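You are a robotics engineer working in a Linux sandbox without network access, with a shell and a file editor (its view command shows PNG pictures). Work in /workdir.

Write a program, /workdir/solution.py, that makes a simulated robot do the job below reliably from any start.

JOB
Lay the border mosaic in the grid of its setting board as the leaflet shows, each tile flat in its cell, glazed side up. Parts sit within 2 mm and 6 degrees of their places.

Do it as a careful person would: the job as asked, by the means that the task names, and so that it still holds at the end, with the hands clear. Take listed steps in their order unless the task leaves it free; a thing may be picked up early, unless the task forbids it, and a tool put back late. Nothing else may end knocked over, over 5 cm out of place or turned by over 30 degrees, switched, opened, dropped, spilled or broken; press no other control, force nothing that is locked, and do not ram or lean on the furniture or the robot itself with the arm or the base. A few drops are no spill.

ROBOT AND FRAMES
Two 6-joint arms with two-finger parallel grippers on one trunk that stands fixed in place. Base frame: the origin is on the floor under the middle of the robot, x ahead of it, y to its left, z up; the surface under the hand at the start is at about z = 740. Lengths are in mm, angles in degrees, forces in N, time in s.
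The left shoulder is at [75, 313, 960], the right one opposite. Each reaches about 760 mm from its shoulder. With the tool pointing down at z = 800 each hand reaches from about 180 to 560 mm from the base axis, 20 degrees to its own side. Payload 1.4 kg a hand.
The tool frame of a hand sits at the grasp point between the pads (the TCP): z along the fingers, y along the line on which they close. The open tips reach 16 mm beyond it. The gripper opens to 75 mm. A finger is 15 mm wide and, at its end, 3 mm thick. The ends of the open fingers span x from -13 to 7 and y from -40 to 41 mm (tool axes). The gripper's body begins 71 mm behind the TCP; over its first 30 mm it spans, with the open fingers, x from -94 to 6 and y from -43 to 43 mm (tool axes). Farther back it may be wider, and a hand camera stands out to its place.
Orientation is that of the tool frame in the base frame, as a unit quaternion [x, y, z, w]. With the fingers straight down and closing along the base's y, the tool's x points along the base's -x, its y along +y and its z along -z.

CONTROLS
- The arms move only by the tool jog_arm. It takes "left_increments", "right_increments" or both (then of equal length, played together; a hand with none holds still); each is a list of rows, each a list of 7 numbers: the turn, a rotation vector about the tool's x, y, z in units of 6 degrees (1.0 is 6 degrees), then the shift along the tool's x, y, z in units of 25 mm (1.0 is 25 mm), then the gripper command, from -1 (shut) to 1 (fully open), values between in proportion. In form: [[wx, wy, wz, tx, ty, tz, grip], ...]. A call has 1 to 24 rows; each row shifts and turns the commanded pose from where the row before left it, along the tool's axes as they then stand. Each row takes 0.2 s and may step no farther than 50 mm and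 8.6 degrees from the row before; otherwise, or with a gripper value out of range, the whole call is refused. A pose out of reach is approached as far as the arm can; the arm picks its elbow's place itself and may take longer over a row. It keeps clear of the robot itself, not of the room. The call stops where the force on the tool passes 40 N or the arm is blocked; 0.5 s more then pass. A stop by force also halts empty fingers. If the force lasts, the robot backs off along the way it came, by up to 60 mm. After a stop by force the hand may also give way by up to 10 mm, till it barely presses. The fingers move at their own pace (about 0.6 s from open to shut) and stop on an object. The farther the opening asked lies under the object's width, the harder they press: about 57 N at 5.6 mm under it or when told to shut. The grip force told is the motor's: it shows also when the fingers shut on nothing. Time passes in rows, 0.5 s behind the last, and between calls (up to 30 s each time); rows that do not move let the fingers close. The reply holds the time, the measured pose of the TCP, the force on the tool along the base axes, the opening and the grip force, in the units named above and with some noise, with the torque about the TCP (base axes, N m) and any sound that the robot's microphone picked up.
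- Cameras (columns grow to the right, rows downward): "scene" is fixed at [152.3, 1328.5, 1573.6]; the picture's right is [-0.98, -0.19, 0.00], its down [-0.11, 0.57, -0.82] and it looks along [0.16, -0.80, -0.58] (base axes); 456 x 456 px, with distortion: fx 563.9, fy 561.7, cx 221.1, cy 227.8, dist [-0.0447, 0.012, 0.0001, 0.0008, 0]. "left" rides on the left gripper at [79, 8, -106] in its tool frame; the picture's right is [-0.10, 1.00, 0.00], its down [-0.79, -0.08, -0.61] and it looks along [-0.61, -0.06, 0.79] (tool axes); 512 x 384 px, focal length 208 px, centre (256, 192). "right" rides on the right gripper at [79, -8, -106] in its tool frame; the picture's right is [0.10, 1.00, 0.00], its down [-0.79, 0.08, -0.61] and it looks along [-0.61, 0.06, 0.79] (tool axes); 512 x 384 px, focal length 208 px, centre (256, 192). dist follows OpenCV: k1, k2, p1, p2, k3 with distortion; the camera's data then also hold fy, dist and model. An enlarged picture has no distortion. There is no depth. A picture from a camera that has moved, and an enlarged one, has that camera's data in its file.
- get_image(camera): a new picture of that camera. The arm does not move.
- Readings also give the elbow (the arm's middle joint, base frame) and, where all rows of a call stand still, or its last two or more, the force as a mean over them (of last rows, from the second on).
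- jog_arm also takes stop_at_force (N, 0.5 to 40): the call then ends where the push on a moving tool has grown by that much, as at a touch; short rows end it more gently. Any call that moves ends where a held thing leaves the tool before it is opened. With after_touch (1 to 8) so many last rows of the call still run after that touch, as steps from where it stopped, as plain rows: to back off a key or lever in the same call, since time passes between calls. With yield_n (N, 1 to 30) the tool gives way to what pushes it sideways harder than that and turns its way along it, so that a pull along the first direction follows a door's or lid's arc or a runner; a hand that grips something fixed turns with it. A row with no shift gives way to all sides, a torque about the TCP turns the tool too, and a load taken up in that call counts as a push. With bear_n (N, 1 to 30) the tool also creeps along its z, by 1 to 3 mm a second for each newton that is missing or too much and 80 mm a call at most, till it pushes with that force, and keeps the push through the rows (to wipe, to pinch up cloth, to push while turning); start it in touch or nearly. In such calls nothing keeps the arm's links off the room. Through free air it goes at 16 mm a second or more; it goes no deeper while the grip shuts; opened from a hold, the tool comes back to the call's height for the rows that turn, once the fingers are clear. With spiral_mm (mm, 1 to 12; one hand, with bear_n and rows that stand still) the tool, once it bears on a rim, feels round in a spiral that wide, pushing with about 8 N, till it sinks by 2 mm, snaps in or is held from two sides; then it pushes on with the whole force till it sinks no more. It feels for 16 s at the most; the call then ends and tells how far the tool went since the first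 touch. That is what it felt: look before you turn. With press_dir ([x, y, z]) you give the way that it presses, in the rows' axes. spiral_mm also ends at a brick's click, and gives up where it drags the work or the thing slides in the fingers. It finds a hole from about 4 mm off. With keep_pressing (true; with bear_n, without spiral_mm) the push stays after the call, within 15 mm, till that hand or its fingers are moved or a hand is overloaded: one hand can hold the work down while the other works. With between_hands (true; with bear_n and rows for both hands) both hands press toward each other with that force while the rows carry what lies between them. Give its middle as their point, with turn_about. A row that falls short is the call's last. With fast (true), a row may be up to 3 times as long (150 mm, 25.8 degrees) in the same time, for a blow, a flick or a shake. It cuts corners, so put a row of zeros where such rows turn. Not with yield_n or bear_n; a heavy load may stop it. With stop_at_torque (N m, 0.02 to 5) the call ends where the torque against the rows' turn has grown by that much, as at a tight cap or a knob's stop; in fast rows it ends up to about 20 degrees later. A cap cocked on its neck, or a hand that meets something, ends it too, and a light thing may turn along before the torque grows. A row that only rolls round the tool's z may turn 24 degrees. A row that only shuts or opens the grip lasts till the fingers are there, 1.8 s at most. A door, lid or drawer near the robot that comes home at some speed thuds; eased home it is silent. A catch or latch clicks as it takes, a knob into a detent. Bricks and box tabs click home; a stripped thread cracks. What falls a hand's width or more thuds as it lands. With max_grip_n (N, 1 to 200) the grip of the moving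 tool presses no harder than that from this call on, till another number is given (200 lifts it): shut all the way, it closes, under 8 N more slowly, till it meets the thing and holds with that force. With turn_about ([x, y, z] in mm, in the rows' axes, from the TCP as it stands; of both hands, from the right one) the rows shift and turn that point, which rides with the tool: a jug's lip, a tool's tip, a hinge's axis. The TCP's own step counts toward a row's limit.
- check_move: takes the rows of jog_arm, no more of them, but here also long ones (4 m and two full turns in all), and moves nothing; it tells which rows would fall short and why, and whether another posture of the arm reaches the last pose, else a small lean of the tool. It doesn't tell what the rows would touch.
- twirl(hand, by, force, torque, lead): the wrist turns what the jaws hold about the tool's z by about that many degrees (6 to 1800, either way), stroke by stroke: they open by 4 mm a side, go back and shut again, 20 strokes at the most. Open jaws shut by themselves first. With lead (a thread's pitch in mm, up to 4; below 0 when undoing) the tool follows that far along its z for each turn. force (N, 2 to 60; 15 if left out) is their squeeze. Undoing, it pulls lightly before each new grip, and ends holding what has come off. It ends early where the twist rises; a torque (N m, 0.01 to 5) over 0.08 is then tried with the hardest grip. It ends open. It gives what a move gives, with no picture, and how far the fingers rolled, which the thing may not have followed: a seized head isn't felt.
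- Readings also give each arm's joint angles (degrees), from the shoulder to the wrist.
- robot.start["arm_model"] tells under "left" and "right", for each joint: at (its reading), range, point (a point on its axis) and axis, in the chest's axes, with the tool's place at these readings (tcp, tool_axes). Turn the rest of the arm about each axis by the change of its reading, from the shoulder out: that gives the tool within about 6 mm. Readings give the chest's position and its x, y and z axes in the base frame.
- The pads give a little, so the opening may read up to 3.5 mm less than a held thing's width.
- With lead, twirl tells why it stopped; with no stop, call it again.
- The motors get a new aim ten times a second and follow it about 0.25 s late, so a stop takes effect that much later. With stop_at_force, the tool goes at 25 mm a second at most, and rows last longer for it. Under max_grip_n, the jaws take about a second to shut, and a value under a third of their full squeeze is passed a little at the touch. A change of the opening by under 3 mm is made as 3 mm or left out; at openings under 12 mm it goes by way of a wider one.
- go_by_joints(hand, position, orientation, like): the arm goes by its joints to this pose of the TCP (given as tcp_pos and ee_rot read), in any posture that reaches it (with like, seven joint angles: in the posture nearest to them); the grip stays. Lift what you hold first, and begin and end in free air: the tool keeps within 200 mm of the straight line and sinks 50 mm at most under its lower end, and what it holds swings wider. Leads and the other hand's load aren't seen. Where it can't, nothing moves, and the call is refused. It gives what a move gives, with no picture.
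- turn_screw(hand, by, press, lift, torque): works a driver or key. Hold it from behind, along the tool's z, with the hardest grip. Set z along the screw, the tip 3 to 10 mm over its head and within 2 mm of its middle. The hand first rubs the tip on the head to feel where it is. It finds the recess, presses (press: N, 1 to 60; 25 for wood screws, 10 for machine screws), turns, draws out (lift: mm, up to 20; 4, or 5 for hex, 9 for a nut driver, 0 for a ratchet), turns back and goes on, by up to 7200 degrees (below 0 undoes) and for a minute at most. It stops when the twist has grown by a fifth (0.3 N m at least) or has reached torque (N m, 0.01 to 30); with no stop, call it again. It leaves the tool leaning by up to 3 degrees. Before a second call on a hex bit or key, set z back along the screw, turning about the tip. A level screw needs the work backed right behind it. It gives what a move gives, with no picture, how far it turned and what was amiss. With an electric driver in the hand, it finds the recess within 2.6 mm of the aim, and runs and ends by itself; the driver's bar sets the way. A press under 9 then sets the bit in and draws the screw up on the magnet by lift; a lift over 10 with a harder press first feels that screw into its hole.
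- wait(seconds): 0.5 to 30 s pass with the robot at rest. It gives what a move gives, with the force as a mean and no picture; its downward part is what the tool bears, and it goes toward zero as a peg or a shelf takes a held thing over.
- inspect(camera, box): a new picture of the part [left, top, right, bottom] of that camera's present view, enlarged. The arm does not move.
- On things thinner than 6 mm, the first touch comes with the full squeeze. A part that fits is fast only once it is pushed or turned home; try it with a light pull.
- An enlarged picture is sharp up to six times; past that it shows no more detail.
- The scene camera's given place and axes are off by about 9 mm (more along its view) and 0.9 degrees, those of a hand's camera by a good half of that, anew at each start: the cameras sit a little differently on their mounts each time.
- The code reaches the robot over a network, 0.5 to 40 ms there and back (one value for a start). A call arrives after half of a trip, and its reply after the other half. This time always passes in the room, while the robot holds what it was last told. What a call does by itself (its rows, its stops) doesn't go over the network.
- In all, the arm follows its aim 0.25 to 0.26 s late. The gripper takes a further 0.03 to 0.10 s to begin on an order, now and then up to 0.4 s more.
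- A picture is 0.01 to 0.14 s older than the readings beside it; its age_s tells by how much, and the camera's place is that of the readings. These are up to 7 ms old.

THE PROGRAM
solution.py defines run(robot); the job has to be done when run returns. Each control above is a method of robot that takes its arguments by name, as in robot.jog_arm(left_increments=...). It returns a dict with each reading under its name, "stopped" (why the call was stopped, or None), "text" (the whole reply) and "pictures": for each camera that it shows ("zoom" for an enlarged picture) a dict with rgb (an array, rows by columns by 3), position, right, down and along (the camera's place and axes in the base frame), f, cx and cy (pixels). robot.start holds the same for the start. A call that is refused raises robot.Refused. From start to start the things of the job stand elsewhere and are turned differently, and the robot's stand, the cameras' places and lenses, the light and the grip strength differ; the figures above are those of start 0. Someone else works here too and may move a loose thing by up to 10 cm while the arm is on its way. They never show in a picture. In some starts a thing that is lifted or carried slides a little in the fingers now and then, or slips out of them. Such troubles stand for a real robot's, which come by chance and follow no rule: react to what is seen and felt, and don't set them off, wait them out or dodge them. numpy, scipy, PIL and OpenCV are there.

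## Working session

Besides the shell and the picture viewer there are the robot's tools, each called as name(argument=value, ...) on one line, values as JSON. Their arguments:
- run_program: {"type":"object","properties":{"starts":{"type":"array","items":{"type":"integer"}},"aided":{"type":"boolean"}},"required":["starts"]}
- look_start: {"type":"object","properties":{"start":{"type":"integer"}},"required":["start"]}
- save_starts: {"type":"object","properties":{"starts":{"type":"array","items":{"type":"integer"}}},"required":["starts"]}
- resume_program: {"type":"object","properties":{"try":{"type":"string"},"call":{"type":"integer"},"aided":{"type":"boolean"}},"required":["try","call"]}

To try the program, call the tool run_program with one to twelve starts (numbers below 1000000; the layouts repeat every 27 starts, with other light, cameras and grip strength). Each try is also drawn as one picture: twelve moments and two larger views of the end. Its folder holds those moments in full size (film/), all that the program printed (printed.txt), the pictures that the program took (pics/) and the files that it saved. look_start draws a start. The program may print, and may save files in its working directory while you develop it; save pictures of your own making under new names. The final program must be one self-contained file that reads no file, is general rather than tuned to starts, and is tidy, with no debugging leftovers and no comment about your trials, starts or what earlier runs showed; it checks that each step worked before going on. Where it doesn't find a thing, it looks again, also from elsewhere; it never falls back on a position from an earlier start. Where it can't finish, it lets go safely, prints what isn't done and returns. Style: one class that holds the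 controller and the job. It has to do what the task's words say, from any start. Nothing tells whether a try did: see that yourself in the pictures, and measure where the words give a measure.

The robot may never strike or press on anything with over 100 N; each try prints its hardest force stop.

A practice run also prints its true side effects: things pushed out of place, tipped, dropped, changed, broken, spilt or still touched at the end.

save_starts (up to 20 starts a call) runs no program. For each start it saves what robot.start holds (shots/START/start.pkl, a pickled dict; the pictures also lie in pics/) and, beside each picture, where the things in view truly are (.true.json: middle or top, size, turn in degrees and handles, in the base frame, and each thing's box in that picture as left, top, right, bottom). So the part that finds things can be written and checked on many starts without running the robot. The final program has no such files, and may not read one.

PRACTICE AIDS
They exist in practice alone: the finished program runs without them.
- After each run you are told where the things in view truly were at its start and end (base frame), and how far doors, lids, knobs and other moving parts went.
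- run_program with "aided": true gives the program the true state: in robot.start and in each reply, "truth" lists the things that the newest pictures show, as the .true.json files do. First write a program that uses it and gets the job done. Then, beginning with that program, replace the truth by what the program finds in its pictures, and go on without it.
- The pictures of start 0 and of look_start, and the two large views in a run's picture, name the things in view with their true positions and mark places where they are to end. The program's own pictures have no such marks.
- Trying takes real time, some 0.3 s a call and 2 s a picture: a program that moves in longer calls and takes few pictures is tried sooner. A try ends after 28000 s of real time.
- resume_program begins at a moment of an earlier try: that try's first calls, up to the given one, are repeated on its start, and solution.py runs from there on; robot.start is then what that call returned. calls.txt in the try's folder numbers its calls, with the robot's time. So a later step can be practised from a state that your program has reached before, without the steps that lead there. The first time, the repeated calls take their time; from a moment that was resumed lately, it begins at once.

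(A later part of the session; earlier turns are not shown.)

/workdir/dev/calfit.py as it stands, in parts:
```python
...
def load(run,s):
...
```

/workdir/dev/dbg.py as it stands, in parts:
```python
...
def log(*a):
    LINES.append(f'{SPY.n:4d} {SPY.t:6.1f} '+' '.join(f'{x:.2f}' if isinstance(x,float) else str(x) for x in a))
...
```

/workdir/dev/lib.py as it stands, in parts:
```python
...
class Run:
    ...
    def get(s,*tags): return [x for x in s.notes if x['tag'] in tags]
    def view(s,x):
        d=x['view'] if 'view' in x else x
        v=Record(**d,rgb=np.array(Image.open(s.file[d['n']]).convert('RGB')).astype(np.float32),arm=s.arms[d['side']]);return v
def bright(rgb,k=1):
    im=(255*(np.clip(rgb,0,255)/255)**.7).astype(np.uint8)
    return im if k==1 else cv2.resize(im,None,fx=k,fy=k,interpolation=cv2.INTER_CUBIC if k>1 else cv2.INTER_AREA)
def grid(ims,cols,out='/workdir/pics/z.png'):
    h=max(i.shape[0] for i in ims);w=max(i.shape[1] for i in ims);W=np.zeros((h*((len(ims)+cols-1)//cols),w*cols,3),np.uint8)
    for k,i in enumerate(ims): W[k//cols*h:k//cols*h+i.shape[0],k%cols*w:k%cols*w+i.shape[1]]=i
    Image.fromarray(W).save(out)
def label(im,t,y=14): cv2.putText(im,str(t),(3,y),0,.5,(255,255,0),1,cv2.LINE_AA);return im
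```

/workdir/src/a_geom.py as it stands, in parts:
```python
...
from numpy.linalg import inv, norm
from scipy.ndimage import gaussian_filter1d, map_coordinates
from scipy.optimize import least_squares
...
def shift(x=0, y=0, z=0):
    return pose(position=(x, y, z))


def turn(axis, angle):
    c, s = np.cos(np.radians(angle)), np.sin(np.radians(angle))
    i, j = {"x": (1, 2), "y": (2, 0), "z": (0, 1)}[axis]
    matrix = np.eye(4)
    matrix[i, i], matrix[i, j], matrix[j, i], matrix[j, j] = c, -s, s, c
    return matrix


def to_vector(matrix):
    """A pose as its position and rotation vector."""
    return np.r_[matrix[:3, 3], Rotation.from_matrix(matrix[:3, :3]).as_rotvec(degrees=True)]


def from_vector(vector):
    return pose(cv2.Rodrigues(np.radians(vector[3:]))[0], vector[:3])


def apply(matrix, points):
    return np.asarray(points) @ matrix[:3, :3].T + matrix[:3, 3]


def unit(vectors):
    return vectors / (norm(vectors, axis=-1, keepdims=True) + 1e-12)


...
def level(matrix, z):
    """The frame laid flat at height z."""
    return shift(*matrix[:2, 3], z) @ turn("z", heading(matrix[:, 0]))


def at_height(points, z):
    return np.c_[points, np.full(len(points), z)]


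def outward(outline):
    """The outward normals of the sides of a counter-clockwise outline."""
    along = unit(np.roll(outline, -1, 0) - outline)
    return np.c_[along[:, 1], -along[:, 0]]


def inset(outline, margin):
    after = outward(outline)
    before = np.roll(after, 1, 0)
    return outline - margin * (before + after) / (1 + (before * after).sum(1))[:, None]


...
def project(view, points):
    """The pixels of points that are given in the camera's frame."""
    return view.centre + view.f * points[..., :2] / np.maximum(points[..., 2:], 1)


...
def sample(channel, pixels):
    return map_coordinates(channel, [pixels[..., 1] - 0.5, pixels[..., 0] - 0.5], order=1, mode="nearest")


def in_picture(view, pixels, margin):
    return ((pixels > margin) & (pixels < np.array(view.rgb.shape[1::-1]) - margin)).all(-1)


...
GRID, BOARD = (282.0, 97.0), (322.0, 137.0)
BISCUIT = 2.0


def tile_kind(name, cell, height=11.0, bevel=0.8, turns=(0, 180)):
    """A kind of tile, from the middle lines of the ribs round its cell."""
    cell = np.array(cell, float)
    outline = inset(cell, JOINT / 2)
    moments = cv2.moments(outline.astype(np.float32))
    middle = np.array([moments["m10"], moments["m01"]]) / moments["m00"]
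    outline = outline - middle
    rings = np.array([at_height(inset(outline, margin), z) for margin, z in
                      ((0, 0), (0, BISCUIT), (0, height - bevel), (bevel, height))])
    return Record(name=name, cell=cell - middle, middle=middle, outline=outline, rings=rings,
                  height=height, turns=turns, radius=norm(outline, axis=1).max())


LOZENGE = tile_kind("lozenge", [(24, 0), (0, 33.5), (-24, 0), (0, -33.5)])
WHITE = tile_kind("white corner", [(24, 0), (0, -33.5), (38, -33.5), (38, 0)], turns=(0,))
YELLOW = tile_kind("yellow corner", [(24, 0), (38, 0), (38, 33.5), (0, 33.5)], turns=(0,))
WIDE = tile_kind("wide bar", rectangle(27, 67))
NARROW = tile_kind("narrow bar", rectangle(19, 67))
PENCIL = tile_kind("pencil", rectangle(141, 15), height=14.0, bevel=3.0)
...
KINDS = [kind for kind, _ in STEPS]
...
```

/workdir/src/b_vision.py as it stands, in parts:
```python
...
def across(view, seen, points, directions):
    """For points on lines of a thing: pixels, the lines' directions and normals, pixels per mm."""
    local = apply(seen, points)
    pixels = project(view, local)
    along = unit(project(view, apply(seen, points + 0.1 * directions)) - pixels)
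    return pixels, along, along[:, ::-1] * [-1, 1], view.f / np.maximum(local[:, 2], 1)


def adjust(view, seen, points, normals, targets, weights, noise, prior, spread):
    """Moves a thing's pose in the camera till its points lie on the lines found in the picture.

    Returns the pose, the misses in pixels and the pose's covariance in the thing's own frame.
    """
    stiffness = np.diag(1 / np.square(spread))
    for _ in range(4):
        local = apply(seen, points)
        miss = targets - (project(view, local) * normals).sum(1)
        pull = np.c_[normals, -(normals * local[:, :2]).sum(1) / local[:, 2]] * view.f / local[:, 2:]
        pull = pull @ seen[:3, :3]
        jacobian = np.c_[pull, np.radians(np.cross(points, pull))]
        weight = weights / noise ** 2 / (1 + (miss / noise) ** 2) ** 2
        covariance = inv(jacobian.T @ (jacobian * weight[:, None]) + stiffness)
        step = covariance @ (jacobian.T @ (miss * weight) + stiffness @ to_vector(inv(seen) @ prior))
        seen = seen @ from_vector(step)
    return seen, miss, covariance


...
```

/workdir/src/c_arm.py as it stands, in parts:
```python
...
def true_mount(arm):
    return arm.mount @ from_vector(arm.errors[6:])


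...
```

```bash
cd /workdir; python3 - <<'E'
s=open('src/b_vision.py').read()
s+='''
def tile_edges(kind, view, seen):
    """Middles, directions and half lengths of short pieces of the edges that a camera sees of a tile."""
    eye, rings, edges = inv(seen)[:3, 3], kind.rings, []
    sides = at_height(outward(kind.outline), 0)
    facing = (unit(eye - rings[0]) * sides).sum(1)
    for i, j in zip(range(4), (1, 2, 3, 0)):
        pixels, _, normals, _ = across(view, seen, rings[:, [i, j]].mean(1), unit(rings[:, j] - rings[:, i]))
        gap = abs(np.diff(pixels @ normals[0]))
        bevel_shown = (eye - rings[2, i]) @ (sides[i] + [0, 0, 1]) > 0
        shown = [facing[i] > 0, facing[i] > 0 and gap[0] > 2.5, bevel_shown and (facing[i] < 0 or gap[1] > 2.5),
                 not bevel_shown or gap[2] > 2.5]
        edges += [(ring[i], ring[j]) for ring in rings[shown]]
        if max(facing[i], facing[j]) > 0.1:
            edges.append((rings[0, j], rings[2, j]))
        if kind is LOZENGE:
            edges.append(tuple(at_height(kind.outline[[i, j]] * INLAY, kind.height)))
    pieces = []
    for a, b in edges:
        count = int(np.ceil(norm(b - a) / 5))
        half = (norm(b - a) - 1) / count / 2
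        pieces += [(*(a + unit(b - a) * (0.5 + (2 * k + 1) * half)), *unit(b - a), half) for k in range(count)]
    pieces = np.array(pieces)
    return pieces[:, :3], pieces[:, 3:6], pieces[:, 6]


def edge_candidates(view, seen, points, directions, halves, reach):
    """The strongest steps in colour across each piece of an edge: offsets in pixels and strengths."""
    _, _, normals, scale = across(view, seen, points, directions)
    spread = np.linspace(-0.85, 0.85, 7)[:, None, None] * halves[:, None] * directions
    offsets = np.arange(-1, 1, 0.5 / (reach * scale.max() + 3)) * (reach * scale.max() + 3)
    line = project(view, apply(seen, points + spread))[:, :, None] + offsets[:, None] * normals[:, None]
    profile = np.stack([sample(view.rgb[..., c], line).mean(0) for c in range(3)], -1)
    step = 2 * gaussian_filter1d(profile, 1.6, axis=1, order=1, mode="nearest")
    step = np.sqrt((step ** 2).mean(-1) + 4 * step.var(-1))
    before, middle, after = step[:, :-2], step[:, 1:-1], step[:, 2:]
    peaks = np.where((middle > before) & (middle >= after), middle, 0)
    places = offsets[1:-1] + 0.25 * (before - after) / np.minimum(before - 2 * middle + after, -1e-6)
    halo = peaks < 0.3 * maximum_filter1d(peaks, 15, axis=1)
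    peaks = np.where(halo, 0, peaks)
    best = np.argsort(-peaks, axis=1)[:, :8]
    peaks = np.take_along_axis(peaks, best, 1)
    return np.take_along_axis(places, best, 1), peaks ** 2 / (peaks ** 2 + 9)


def fit_tile(view, kind, prior, spread, blocked=None):
    """A tile's pose in the camera, from its edges and a prior pose with its spread in six directions."""
    spread, seen, random = np.array(spread, float), prior, np.random.default_rng(0)
    stiffness = np.diag(1 / spread ** 2)
    for share, starts in ((1.0, 150), (0.3, 40), (0.0, 1)):
        points, directions, halves = tile_edges(kind, view, seen)
        usable = in_picture(view, project(view, apply(seen, points)), 8)
        if blocked is not None:
            usable &= sample(blocked, project(view, apply(seen, points))) == 0
        if usable.sum() < 8:
            return Record(pose=prior, score=0, covariance=inv(stiffness))
        points, directions, halves = points[usable], directions[usable], halves[usable]
        _, _, normals, scale = across(view, seen, points, directions)
        jacobian = pixel_jacobian(view, seen, points, normals)
        reach = 0.6 + 2.2 * share * (norm(jacobian * spread, axis=1) / scale).max()
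        places, strength = edge_candidates(view, seen, points, directions, halves, reach)
        home = to_vector(inv(seen) @ prior)
        trials = random.normal(size=(starts, 6)) * spread * share * np.linspace(0, 1.2, starts)[:, None]
        for blur in np.geomspace(0.14 + 0.5 * share, 0.12, 8):
            noise = np.hypot(blur * scale, 0.3)
            miss = places - (trials @ jacobian.T)[..., None]
            match = strength * np.exp(-0.5 * (miss / noise[:, None]) ** 2)
            weight = match / (match.sum(2, keepdims=True) + 0.25) / noise[:, None] ** 2
            system = np.einsum("sn,ni,nj->sij", weight.sum(2), jacobian, jacobian, optimize=True) + stiffness
            pull = (weight * miss).sum(2) @ jacobian + (home - trials) @ stiffness
            trials = trials + np.linalg.solve(system, pull[..., None])[..., 0]
        support = match.max(2).sum(1)
        best = (support - 0.5 * (((trials - home) / spread) ** 2).sum(1)).argmax()
        seen = seen @ from_vector(trials[best])
    return Record(pose=seen, score=support[best] / len(points), covariance=inv(system[best]))

'''
s=s.replace('''def adjust(view''','''def pixel_jacobian(view, seen, points, normals):
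    """How far the points' pixels go along the normals as the thing moves in its own frame."""
    local = apply(seen, points)
    pull = np.c_[normals, -(normals * local[:, :2]).sum(1) / local[:, 2]] * view.f / local[:, 2:] @ seen[:3, :3]
    return np.c_[pull, np.radians(np.cross(points, pull))]


def adjust(view''')
s=s.replace('''        local = apply(seen, points)
        miss = targets - (project(view, local) * normals).sum(1)
        pull = np.c_[normals, -(normals * local[:, :2]).sum(1) / local[:, 2]] * view.f / local[:, 2:]
        pull = pull @ seen[:3, :3]
        jacobian = np.c_[pull, np.radians(np.cross(points, pull))]
''','''        miss = targets - (project(view, apply(seen, points)) * normals).sum(1)
        jacobian = pixel_jacobian(view, seen, points, normals)
''')
s+='''
# ------------------------------------------------------------------------------------ colours

# For each surface, against the table round it: log(G/R), log(G/B), and the range of log(G).
SURFACES = {"table": (0, 0, -1.6, 0.4), "board": (-0.09, -0.10, -0.45, 0.05), "rib": (-0.6, 0.35, -1.0, 0.0),
            "white": (-0.08, -0.11, 0.15, 0.9), "yellow": (-0.18, 0.15, -0.1, 0.6), "blue": (0.07, -0.29, -0.3, 0.4),
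            "grey": (-0.03, -0.145, -0.4, 0.1), "black": (-0.07, -0.13, -3.0, -0.55)}


def log_colours(rgb, blur):
    red, green, blue = np.log(cv2.GaussianBlur(rgb, (0, 0), blur) + 4).transpose(2, 0, 1)
    return np.dstack([green - red, green - blue, green])


def table_colour(rgb, blocked):
    """The table's colour in a camera: a set step greener than the grey of the fingers."""
    colours = log_colours(rgb, 1.5)
    guess = np.median(colours[blocked > 0], axis=0) + [0.09, 0.10, 0]
    for _ in range(3):
        alike = (norm(colours[..., :2] - guess[:2], axis=2) < 0.04) & (blocked == 0)
        guess = np.median(colours[alike], axis=0) if alike.sum() > 2000 else guess
    return guess


def classify(view, table, blocked):
    """A mask for each kind of surface; the blocked pixels are in none."""
    colours = log_colours(view.rgb, 0.7 * np.sqrt(view.f / 208)) - table.astype(np.float32)
    green = ((norm(colours[..., :2], axis=2) < 0.04) & (blocked == 0)).astype(np.float32)
    small = cv2.resize(np.dstack([green * colours[..., 2], green]), None, fx=0.125, fy=0.125,
                       interpolation=cv2.INTER_AREA)
    light, weight = cv2.resize(cv2.GaussianBlur(small, (0, 0), view.f / 80), green.shape[::-1]).transpose(2, 0, 1)
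    light = colours[..., 2] - light / (weight + 0.01)
    misfit = [(colours[..., 0] - a) ** 2 + (colours[..., 1] - b) ** 2 + ((light - np.clip(light, low, high)) / 3) ** 2
              for a, b, low, high in SURFACES.values()]
    nearest = np.argmin(misfit, axis=0)
    return {name: (nearest == i) & (blocked == 0) for i, name in enumerate(SURFACES)}


def from_above(view, eye, image, origin, size, step):
    """An image as seen from straight above, on a raster that starts at the frame origin."""
    lens = np.array([[view.f, 0, view.centre[0] - 0.5], [0, view.f, view.centre[1] - 0.5], [0, 0, 1]])
    warp = lens @ (inv(eye) @ origin)[:3, [0, 1, 3]] * [step, step, 1]
    flat = cv2.warpPerspective(image.astype(np.float32), warp, size, flags=cv2.INTER_LINEAR | cv2.WARP_INVERSE_MAP)
    return flat * (warp[2, 0] * np.arange(size[0]) + warp[2, 1] * np.arange(size[1])[:, None] + warp[2, 2] > 0)


def match_tile(view, eye, masks, kind, near, reach, ground="table"):
    """The flat pose within reach of the point near in which a tile's shape best covers its colour."""
    step, colour = 1.5, masks[kind.colour]
    half = int((kind.radius + 16) / step)
    middle = half + int(reach / step)
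    origin, size = shift(*near) @ shift(-middle * step, -middle * step, kind.height), (2 * middle + 1,) * 2
    inside, around = (from_above(view, eye, mask, origin, size, step) for mask in (colour, masks[ground]))
    ray = near - eye[:3, 3]
    foot = ray[:2] * kind.height / ray[2] * 0.7

    def stamp(points):
        image = np.zeros((2 * half + 1,) * 2, np.uint8)
        hull = cv2.convexHull(np.int32((points / step + half) * 16))
        return cv2.fillConvexPoly(image, hull, 1, shift=4).astype(np.float32)

    best = Record(score=-1)
    for angle in np.arange(0, 360 / len(kind.turns), 180 / kind.radius):
        top = kind.outline @ turn("z", -angle)[:2, :2]
        face, whole = stamp(inset(top, 1)), stamp(np.r_[top, top + foot])
        if kind is LOZENGE:
            face -= stamp(top * INLAY * 1.1)
        ring = cv2.dilate(whole, np.ones((9, 9))) - whole
        scores = cv2.matchTemplate(inside, face / face.sum() - 1.5 * ring / ring.sum(), cv2.TM_CCORR)
        row, column = np.unravel_index(scores.argmax(), scores.shape)
        if scores.max() > best.score:
            place = apply(origin, [(column + half) * step, (row + half) * step, -kind.height])
            free = (around[row:row + 2 * half + 1, column:column + 2 * half + 1] * ring).sum() / ring.sum()
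            best = Record(score=scores.max(), pose=shift(*place) @ turn("z", angle), free=free)
    return best

'''
open('src/b_vision.py','w').write(s)
s=open('src/a_geom.py').read()
s=s.replace("import gaussian_filter1d, map_coordinates","import gaussian_filter1d, map_coordinates, maximum_filter1d")
s=s.replace("BISCUIT = 2.0","BISCUIT, INLAY = 2.0, 0.47")
s=s.replace("def tile_kind(name, cell,","def tile_kind(name, colour, cell,").replace("Record(name=name, cell=","Record(name=name, colour=colour, cell=")
for n,c in (("lozenge","black"),("white corner","white"),("yellow corner","yellow"),("wide bar","blue"),("narrow bar","grey"),("pencil","black")): s=s.replace(f'tile_kind("{n}",',f'tile_kind("{n}", "{c}",')
open('src/a_geom.py','w').write(s)
s=open('src/c_arm.py').read()
s+='''
# A finger in slices: z, x from and to, and its thickness, in the tool's frame.
FINGER = np.array([[16, -6, 5, 3], [13, -9.5, 6, 3.5], [-4, -26, 6.5, 7.5], [-30, -50, 7, 19], [-55, -75, 7, 35]])


def finger_corners(opening, side):
    return np.array([[(x, side * (opening / 2 + y), z) for x, y in ((a, 0), (b, 0), (b, thick), (a, thick))]
                     for z, a, b, thick in FINGER])


def gripper_mask(view, margin=1.0):
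    """The pixels that the hand's own gripper covers."""
    body = np.array(list(product((-94, 12), (-60, 60), (-53, -85))))
    fingers = [finger_corners(view.width, side) for side in (-1, 1)]
    mask = np.zeros(view.rgb.shape[:2], np.uint8)
    for part in [body] + [finger[i:i + 2].reshape(-1, 3) for finger in fingers for i in range(len(FINGER) - 1)]:
        grown = (part[:, None] + margin * np.r_[np.eye(3), -np.eye(3)]).reshape(-1, 3)
        cv2.fillConvexPoly(mask, cv2.convexHull(np.int32(project(view, apply(inv(true_mount(view.arm)), grown)))), 1)
    return mask

'''
open('src/c_arm.py','w').write(s)
E
cat >> dev/lib.py <<'E'
def draw_tile(im,v,kind,seen,k=1,col=(255,0,0)):
    P,D,H=tile_edges(kind,v,seen)
    for p,d,h in zip(P,D,H):
        a,b=(project(v,apply(seen,[p-d*h*.5,p+d*h*.5]))*k-.5)*16
        cv2.line(im,tuple(int(x) for x in a),tuple(int(x) for x in b),col,1,cv2.LINE_AA,4)
    return im
PAL=dict(table=(0,110,0),board=(120,100,100),rib=(255,100,0),white=(255,255,255),yellow=(255,255,0),blue=(0,80,255),grey=(0,255,255),black=(0,0,0))
def paint(m):
    im=np.full(m['table'].shape+(3,),(255,0,255),np.uint8)
    for k in m: im[m[k]]=PAL.get(k,(150,75,0))
    return im
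E
cat > dev/t2.py <<'E'
exec(open('dev/lib.py').read())
ims=[]
for name in ('009_start2','009_start7','009_start12'):
    r=Run(name);r.arms['left'].errors=r.get('end')[0]['errors'][0]
    vs=[r.view(x) for x in r.get('survey')[:6]];tab=table_colour(vs[0].rgb,gripper_mask(vs[0]))
    print([table_colour(v.rgb,gripper_mask(v)) for v in vs+[r.view(x) for x in r.get('far')[:3]]])
    for v in (vs[0],vs[2],r.view(r.get('far')[1]),r.view(r.get('far')[2])): ims.append(paint(classify(v,tab,gripper_mask(v))))
grid([cv2.resize(i,None,fx=.85,fy=.85,interpolation=cv2.INTER_AREA) for i in ims],4)
E
python3 dev/t2.py
```

```text
[array([0.08, 0.15, 4.71], dtype=float32), array([0.09, 0.15, 4.63], dtype=float32), array([0.09, 0.15, 4.71], dtype=float32), array([0.09, 0.15, 4.81], dtype=float32), array([0.09, 0.15, 4.71], dtype=float32), array([0.09, 0.15, 4.79], dtype=float32), array([0.09, 0.15, 4.59], dtype=float32), array([0.12, 0.2 , 3.8 ]), array([0.08, 0.16, 4.69], dtype=float32)]
[array([0.06, 0.16, 4.68], dtype=float32), array([0.06, 0.16, 4.65], dtype=float32), array([0.06, 0.16, 4.77], dtype=float32), array([0.06, 0.16, 4.75], dtype=float32), array([0.06, 0.16, 4.79], dtype=float32), array([0.06, 0.16, 4.79], dtype=float32), array([0.06, 0.16, 4.64], dtype=float32), array([0.06, 0.16, 4.75], dtype=float32), array([0.06, 0.16, 4.79], dtype=float32)]
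[array([0.06, 0.15, 4.65], dtype=float32), array([0.06, 0.15, 4.58], dtype=float32), array([0.07, 0.15, 4.57], dtype=float32), array([0.07, 0.15, 4.72], dtype=float32), array([0.07, 0.15, 4.67], dtype=float32), array([0.07, 0.15, 4.61], dtype=float32), array([0.07, 0.15, 4.54], dtype=float32), array([0.06, 0.15, 4.78], dtype=float32), array([0.07, 0.15, 4.71], dtype=float32)]
```

View /workdir/pics/z.png

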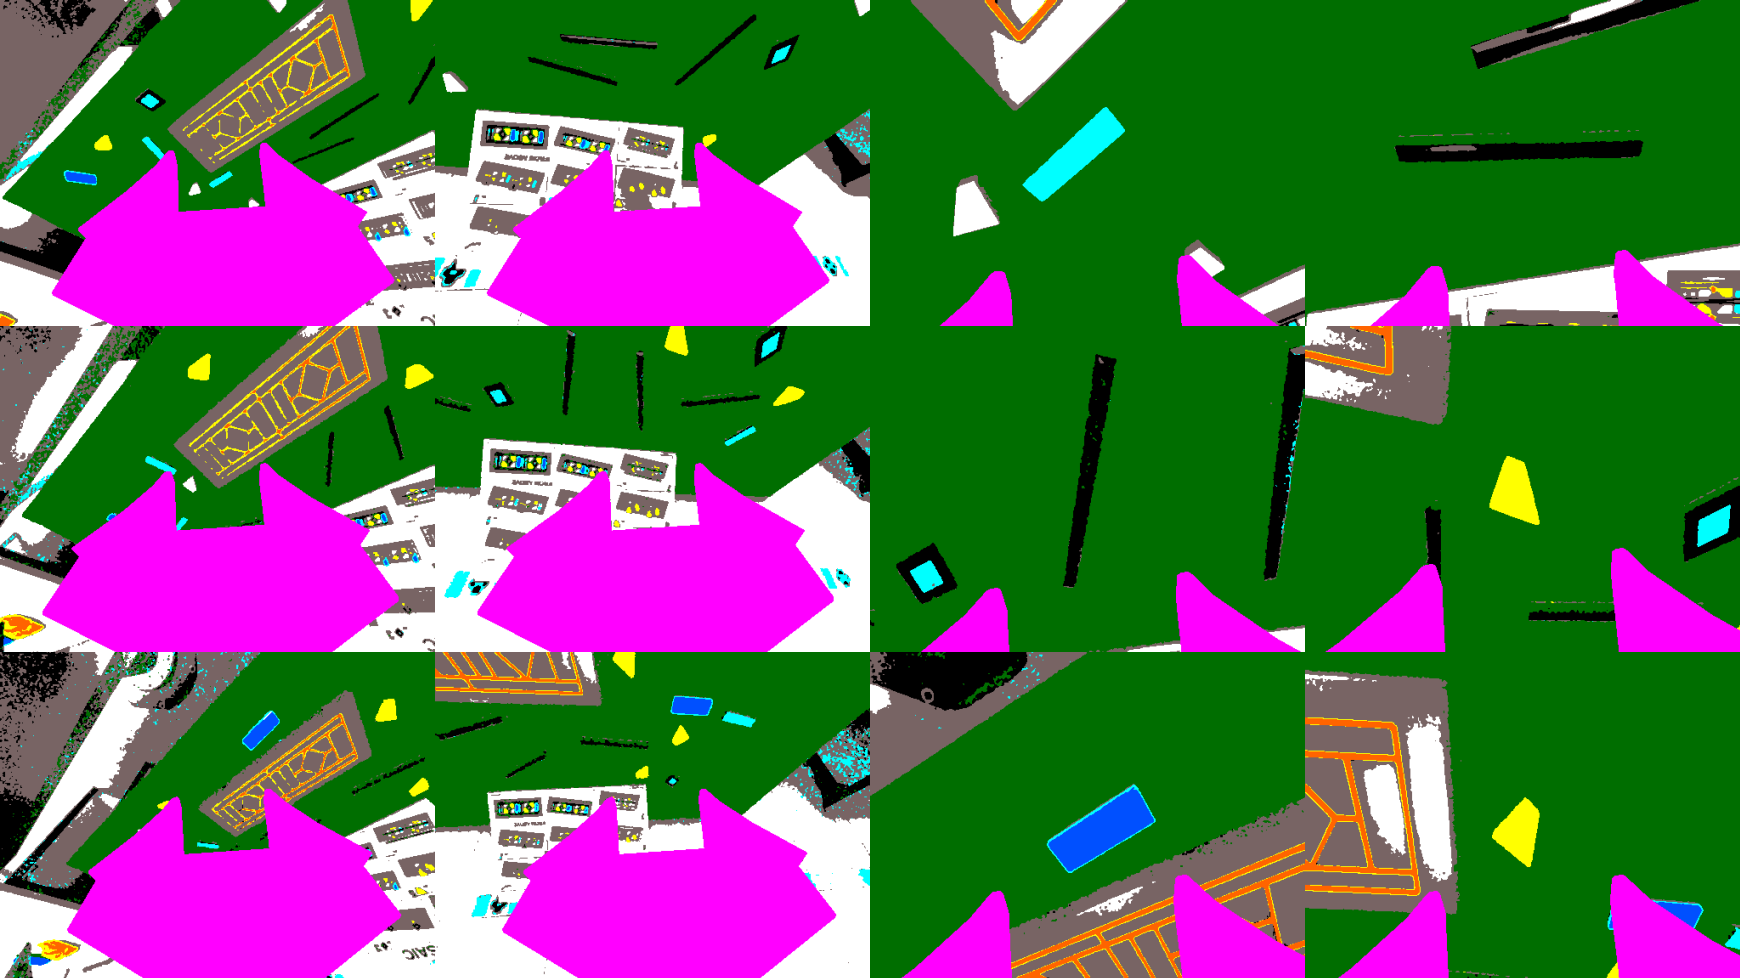

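```bash
cd /workdir; sed -i 's/"table": (0, 0, -1.6, 0.4)/"table": (0, 0, -0.45, 0.4)/' src/b_vision.py; cat > dev/t3.py <<'E'
exec(open('dev/lib.py').read())
ims=[];FITS=[]
for name in ('009_start2','009_start7','009_start12'):
    r=Run(name);end=r.get('end')[0];r.arms['left'].errors=end['errors'][0];z=end['board'][2,3]-20
    v=r.view(r.get('survey')[0]);tab=table_colour(v.rgb,gripper_mask(v))
    for x,y in zip(r.get('far'),r.get('near')):
        v=r.view(x);t=x['truth'];t0=time.time();m=classify(v,tab,gripper_mask(v));near=np.array([*t['centre'][:2],z])
        c=[(match_tile(v,v.eye,m,k,near,22),k) for k in KINDS];b,k=max(c,key=lambda a:a[0].score);t1=time.time()
        f=fit_tile(v,k,inv(v.eye)@b.pose,[2,2,2,.3,.3,4],gripper_mask(v));P=v.eye@f.pose;t2=time.time()
        w=r.view(y);g=fit_tile(w,k,inv(w.eye)@level(P,z),[2,2,2,.3,.3,2],gripper_mask(w));Q=w.eye@g.pose
        h=fit_tile(w,k,g.pose,[1,1,1,3,3,1],gripper_mask(w));FITS.append((w,k,h.pose))
        print(k.name[:6],np.array([a.score for a,_ in c]),'free %.2f'%b.free,'| d',to_vector(inv(b.pose)@P)[[0,1,2,5]],'%.2f'%f.score,'| near',to_vector(inv(P)@Q)[[0,1,2,5]],'%.2f z %.1f'%(g.score,Q[2,3]-z),'| free',to_vector(inv(g.pose)@h.pose)[2:5],'%.2f %.2f'%(t1-t0,t2-t1))
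        ims.append(draw_tile(bright(w.rgb,1),w,k,g.pose))
pickle.dump(FITS,open('/tmp/fits.pkl','wb'))
grid(ims[:12],4)
E
python3 dev/t3.py
```

```text
lozeng [0.94 0.   0.   0.   0.34 0.16] free 1.00 | d [-0.53  0.43 -1.49 -3.44] 0.40 | near [-0.07  0.56 -1.92 -0.07] 0.53 z -3.4 | free [-0.15  0.4   0.13] 0.22 0.03
narrow [0.01 0.   0.   0.   0.95 0.  ] free 0.99 | d [ 1.86 -2.79 -3.83 -2.47] 0.46 | near [ 0.46  0.62 -0.95  0.26] 0.48 z -4.8 | free [-0.29  0.93  0.3 ] 0.21 0.03
pencil [0.22 0.   0.   0.   0.   0.85] free 1.00 | d [-1.84 -4.81 -3.48  0.3 ] 0.38 | near [-0.73  0.14 -2.97 -0.03] 0.46 z -6.5 | free [-0.61  3.85 -0.18] 0.21 0.07
yellow [0.   0.   0.99 0.   0.   0.  ] free 1.00 | d [-2.79  3.38 -1.39  0.24] 0.64 | near [ 1.6  -2.2  -0.27 -0.13] 0.50 z -1.7 | free [ 0.67 -2.15  0.76] 0.21 0.02
white  [0.   0.98 0.   0.   0.   0.15] free 1.00 | d [ 0.34  1.21 -2.3   1.22] 0.72 | near [ 1.03 -0.5  -1.25 -0.1 ] 0.67 z -3.6 | free [ 0.04 -0.19  0.37] 0.20 0.02
wide b [0.   0.   0.   0.95 0.06 0.  ] free 1.00 | d [ 0.4  -1.38 -3.37 -1.36] 0.50 | near [-0.43  0.41 -0.84 -0.03] 0.67 z -4.2 | free [-0.36 -0.52  0.12] 0.20 0.02
lozeng [0.92 0.   0.   0.   0.32 0.2 ] free 1.00 | d [ 0.79 -1.77 -2.51 -0.48] 0.46 | near [-0.12  0.19 -0.26  0.06] 0.43 z -2.8 | free [0.07 0.05 0.42] 0.20 0.03
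pencil [0.2  0.   0.   0.   0.   0.73] free 0.94 | d [ 0.63 -1.33  2.55  0.12] 0.33 | near [ 0.02  1.59  4.61 -0.22] 0.36 z 7.2 | free [ 1.1  -0.29 -0.21] 0.19 0.06
yellow [0.   0.   1.   0.   0.   0.06] free 1.00 | d [-0.14  1.66 -3.25 -0.56] 0.54 | near [ 1.35 -0.34 -0.67 -0.46] 0.54 z -3.9 | free [ 0.01 -0.14  0.77] 0.19 0.02
wide b [0.   0.07 0.   0.94 0.15 0.  ] free 0.99 | d [ 1.36  0.1  -2.36  0.28] 0.57 | near [ 0.75 -0.34 -2.2  -0.24] 0.62 z -4.6 | free [ 0.07 -0.32  0.24] 0.19 0.02
white  [0.   0.99 0.   0.   0.   0.  ] free 1.00 | d [-0.68 -0.44 -1.16  2.39] 0.74 | near [1.3  0.02 1.79 0.24] 0.66 z 0.6 | free [-0.09 -0.51 -0.59] 0.19 0.02
white  [0.   0.97 0.   0.   0.   0.  ] free 1.00 | d [ 0.29 -0.5  -0.48 -4.14] 0.47 | near [ 0.73 -0.07 -2.46  0.2 ] 0.66 z -2.9 | free [-0.37  1.11 -0.19] 0.21 0.02
pencil [0.21 0.   0.02 0.   0.   0.9 ] free 0.98 | d [-0.47  0.07 -2.57  0.56] 0.24 | near [-0.94 -2.61 -0.    0.04] 0.40 z -2.6 | free [ 0.01 -0.7   0.02] 0.20 0.07
wide b [0.   0.   0.   0.98 0.1  0.02] free 0.99 | d [0.5  1.33 4.84 0.58] 0.58 | near [ 0.56 -0.73 -6.67  0.18] 0.50 z -1.8 | free [-0.01  0.2  -0.28] 0.20 0.03
yellow [0. 0. 1. 0. 0. 0.] free 1.00 | d [-2.29  2.15 -5.54 -0.92] 0.76 | near [-0.54 -0.11  0.38 -0.11] 0.63 z -5.2 | free [ 0.04 -0.24 -0.56] 0.20 0.02
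yellow [0.   0.   0.98 0.07 0.02 0.16] free 0.99 | d [ 5.11 -2.4  -3.61  3.14] 0.81 | near [-0.79 -0.86 -0.2  -0.23] 0.55 z -3.8 | free [0.06 0.11 0.21] 0.21 0.02
white  [0.   0.96 0.   0.   0.   0.01] free 0.99 | d [ 2.58 -0.78 -3.98 -3.83] 0.62 | near [ 0.71 -0.57 -1.46  0.46] 0.61 z -5.4 | free [-0.18  0.28 -0.03] 0.20 0.02
narrow [0.   0.   0.01 0.   0.99 0.  ] free 0.99 | d [-3.72 -3.45 -3.66 -0.81] 0.55 | near [-0.49  1.16  0.2   0.03] 0.54 z -3.5 | free [-0.11 -0.14 -0.36] 0.20 0.04
```

```bash
cd /workdir; cat > dev/t4.py <<'E'
exec(open('dev/lib.py').read())
F=[(w,[q for q in KINDS if q.name==k.name][0],p) for w,k,p in pickle.load(open('/tmp/fits.pkl','rb'))]
# unrolled picture of the visible sides: columns along the side, rows = height on the side plane
ims=[]
for w,k,p in F:
    eye=inv(p)[:3,3];n=at_height(outward(k.outline),0);fc=(unit(eye-k.rings[0])*n).sum(1);i=fc.argmax();j=(i+1)%4
    a,b=k.rings[0,i],k.rings[0,j];L=norm(b-a);s=np.linspace(max(0,L/2-15)-3,min(L,L/2+15)+3,150);z=np.arange(18,-3,-.07)
    P=a+s[None,:,None]*unit(b-a)+z[:,None,None]*np.array([0,0,1]);px=project(w,apply(p,P))
    im=np.dstack([sample(w.rgb[...,c],px) for c in range(3)]);im[:,110:]=im[:,30:120].mean(1,keepdims=True);im=bright((im-im.min())/(im.max()-im.min())*255)
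    for zz in range(0,17): im[int((18-zz)/.07),-10 if zz%5 else -25:]=(255,0,0)
    ims.append(label(im,'%s %.2f'%(k.name[:3],fc[i])))
grid(ims,9)
E
python3 dev/t4.py
```

```text
(no output)
```

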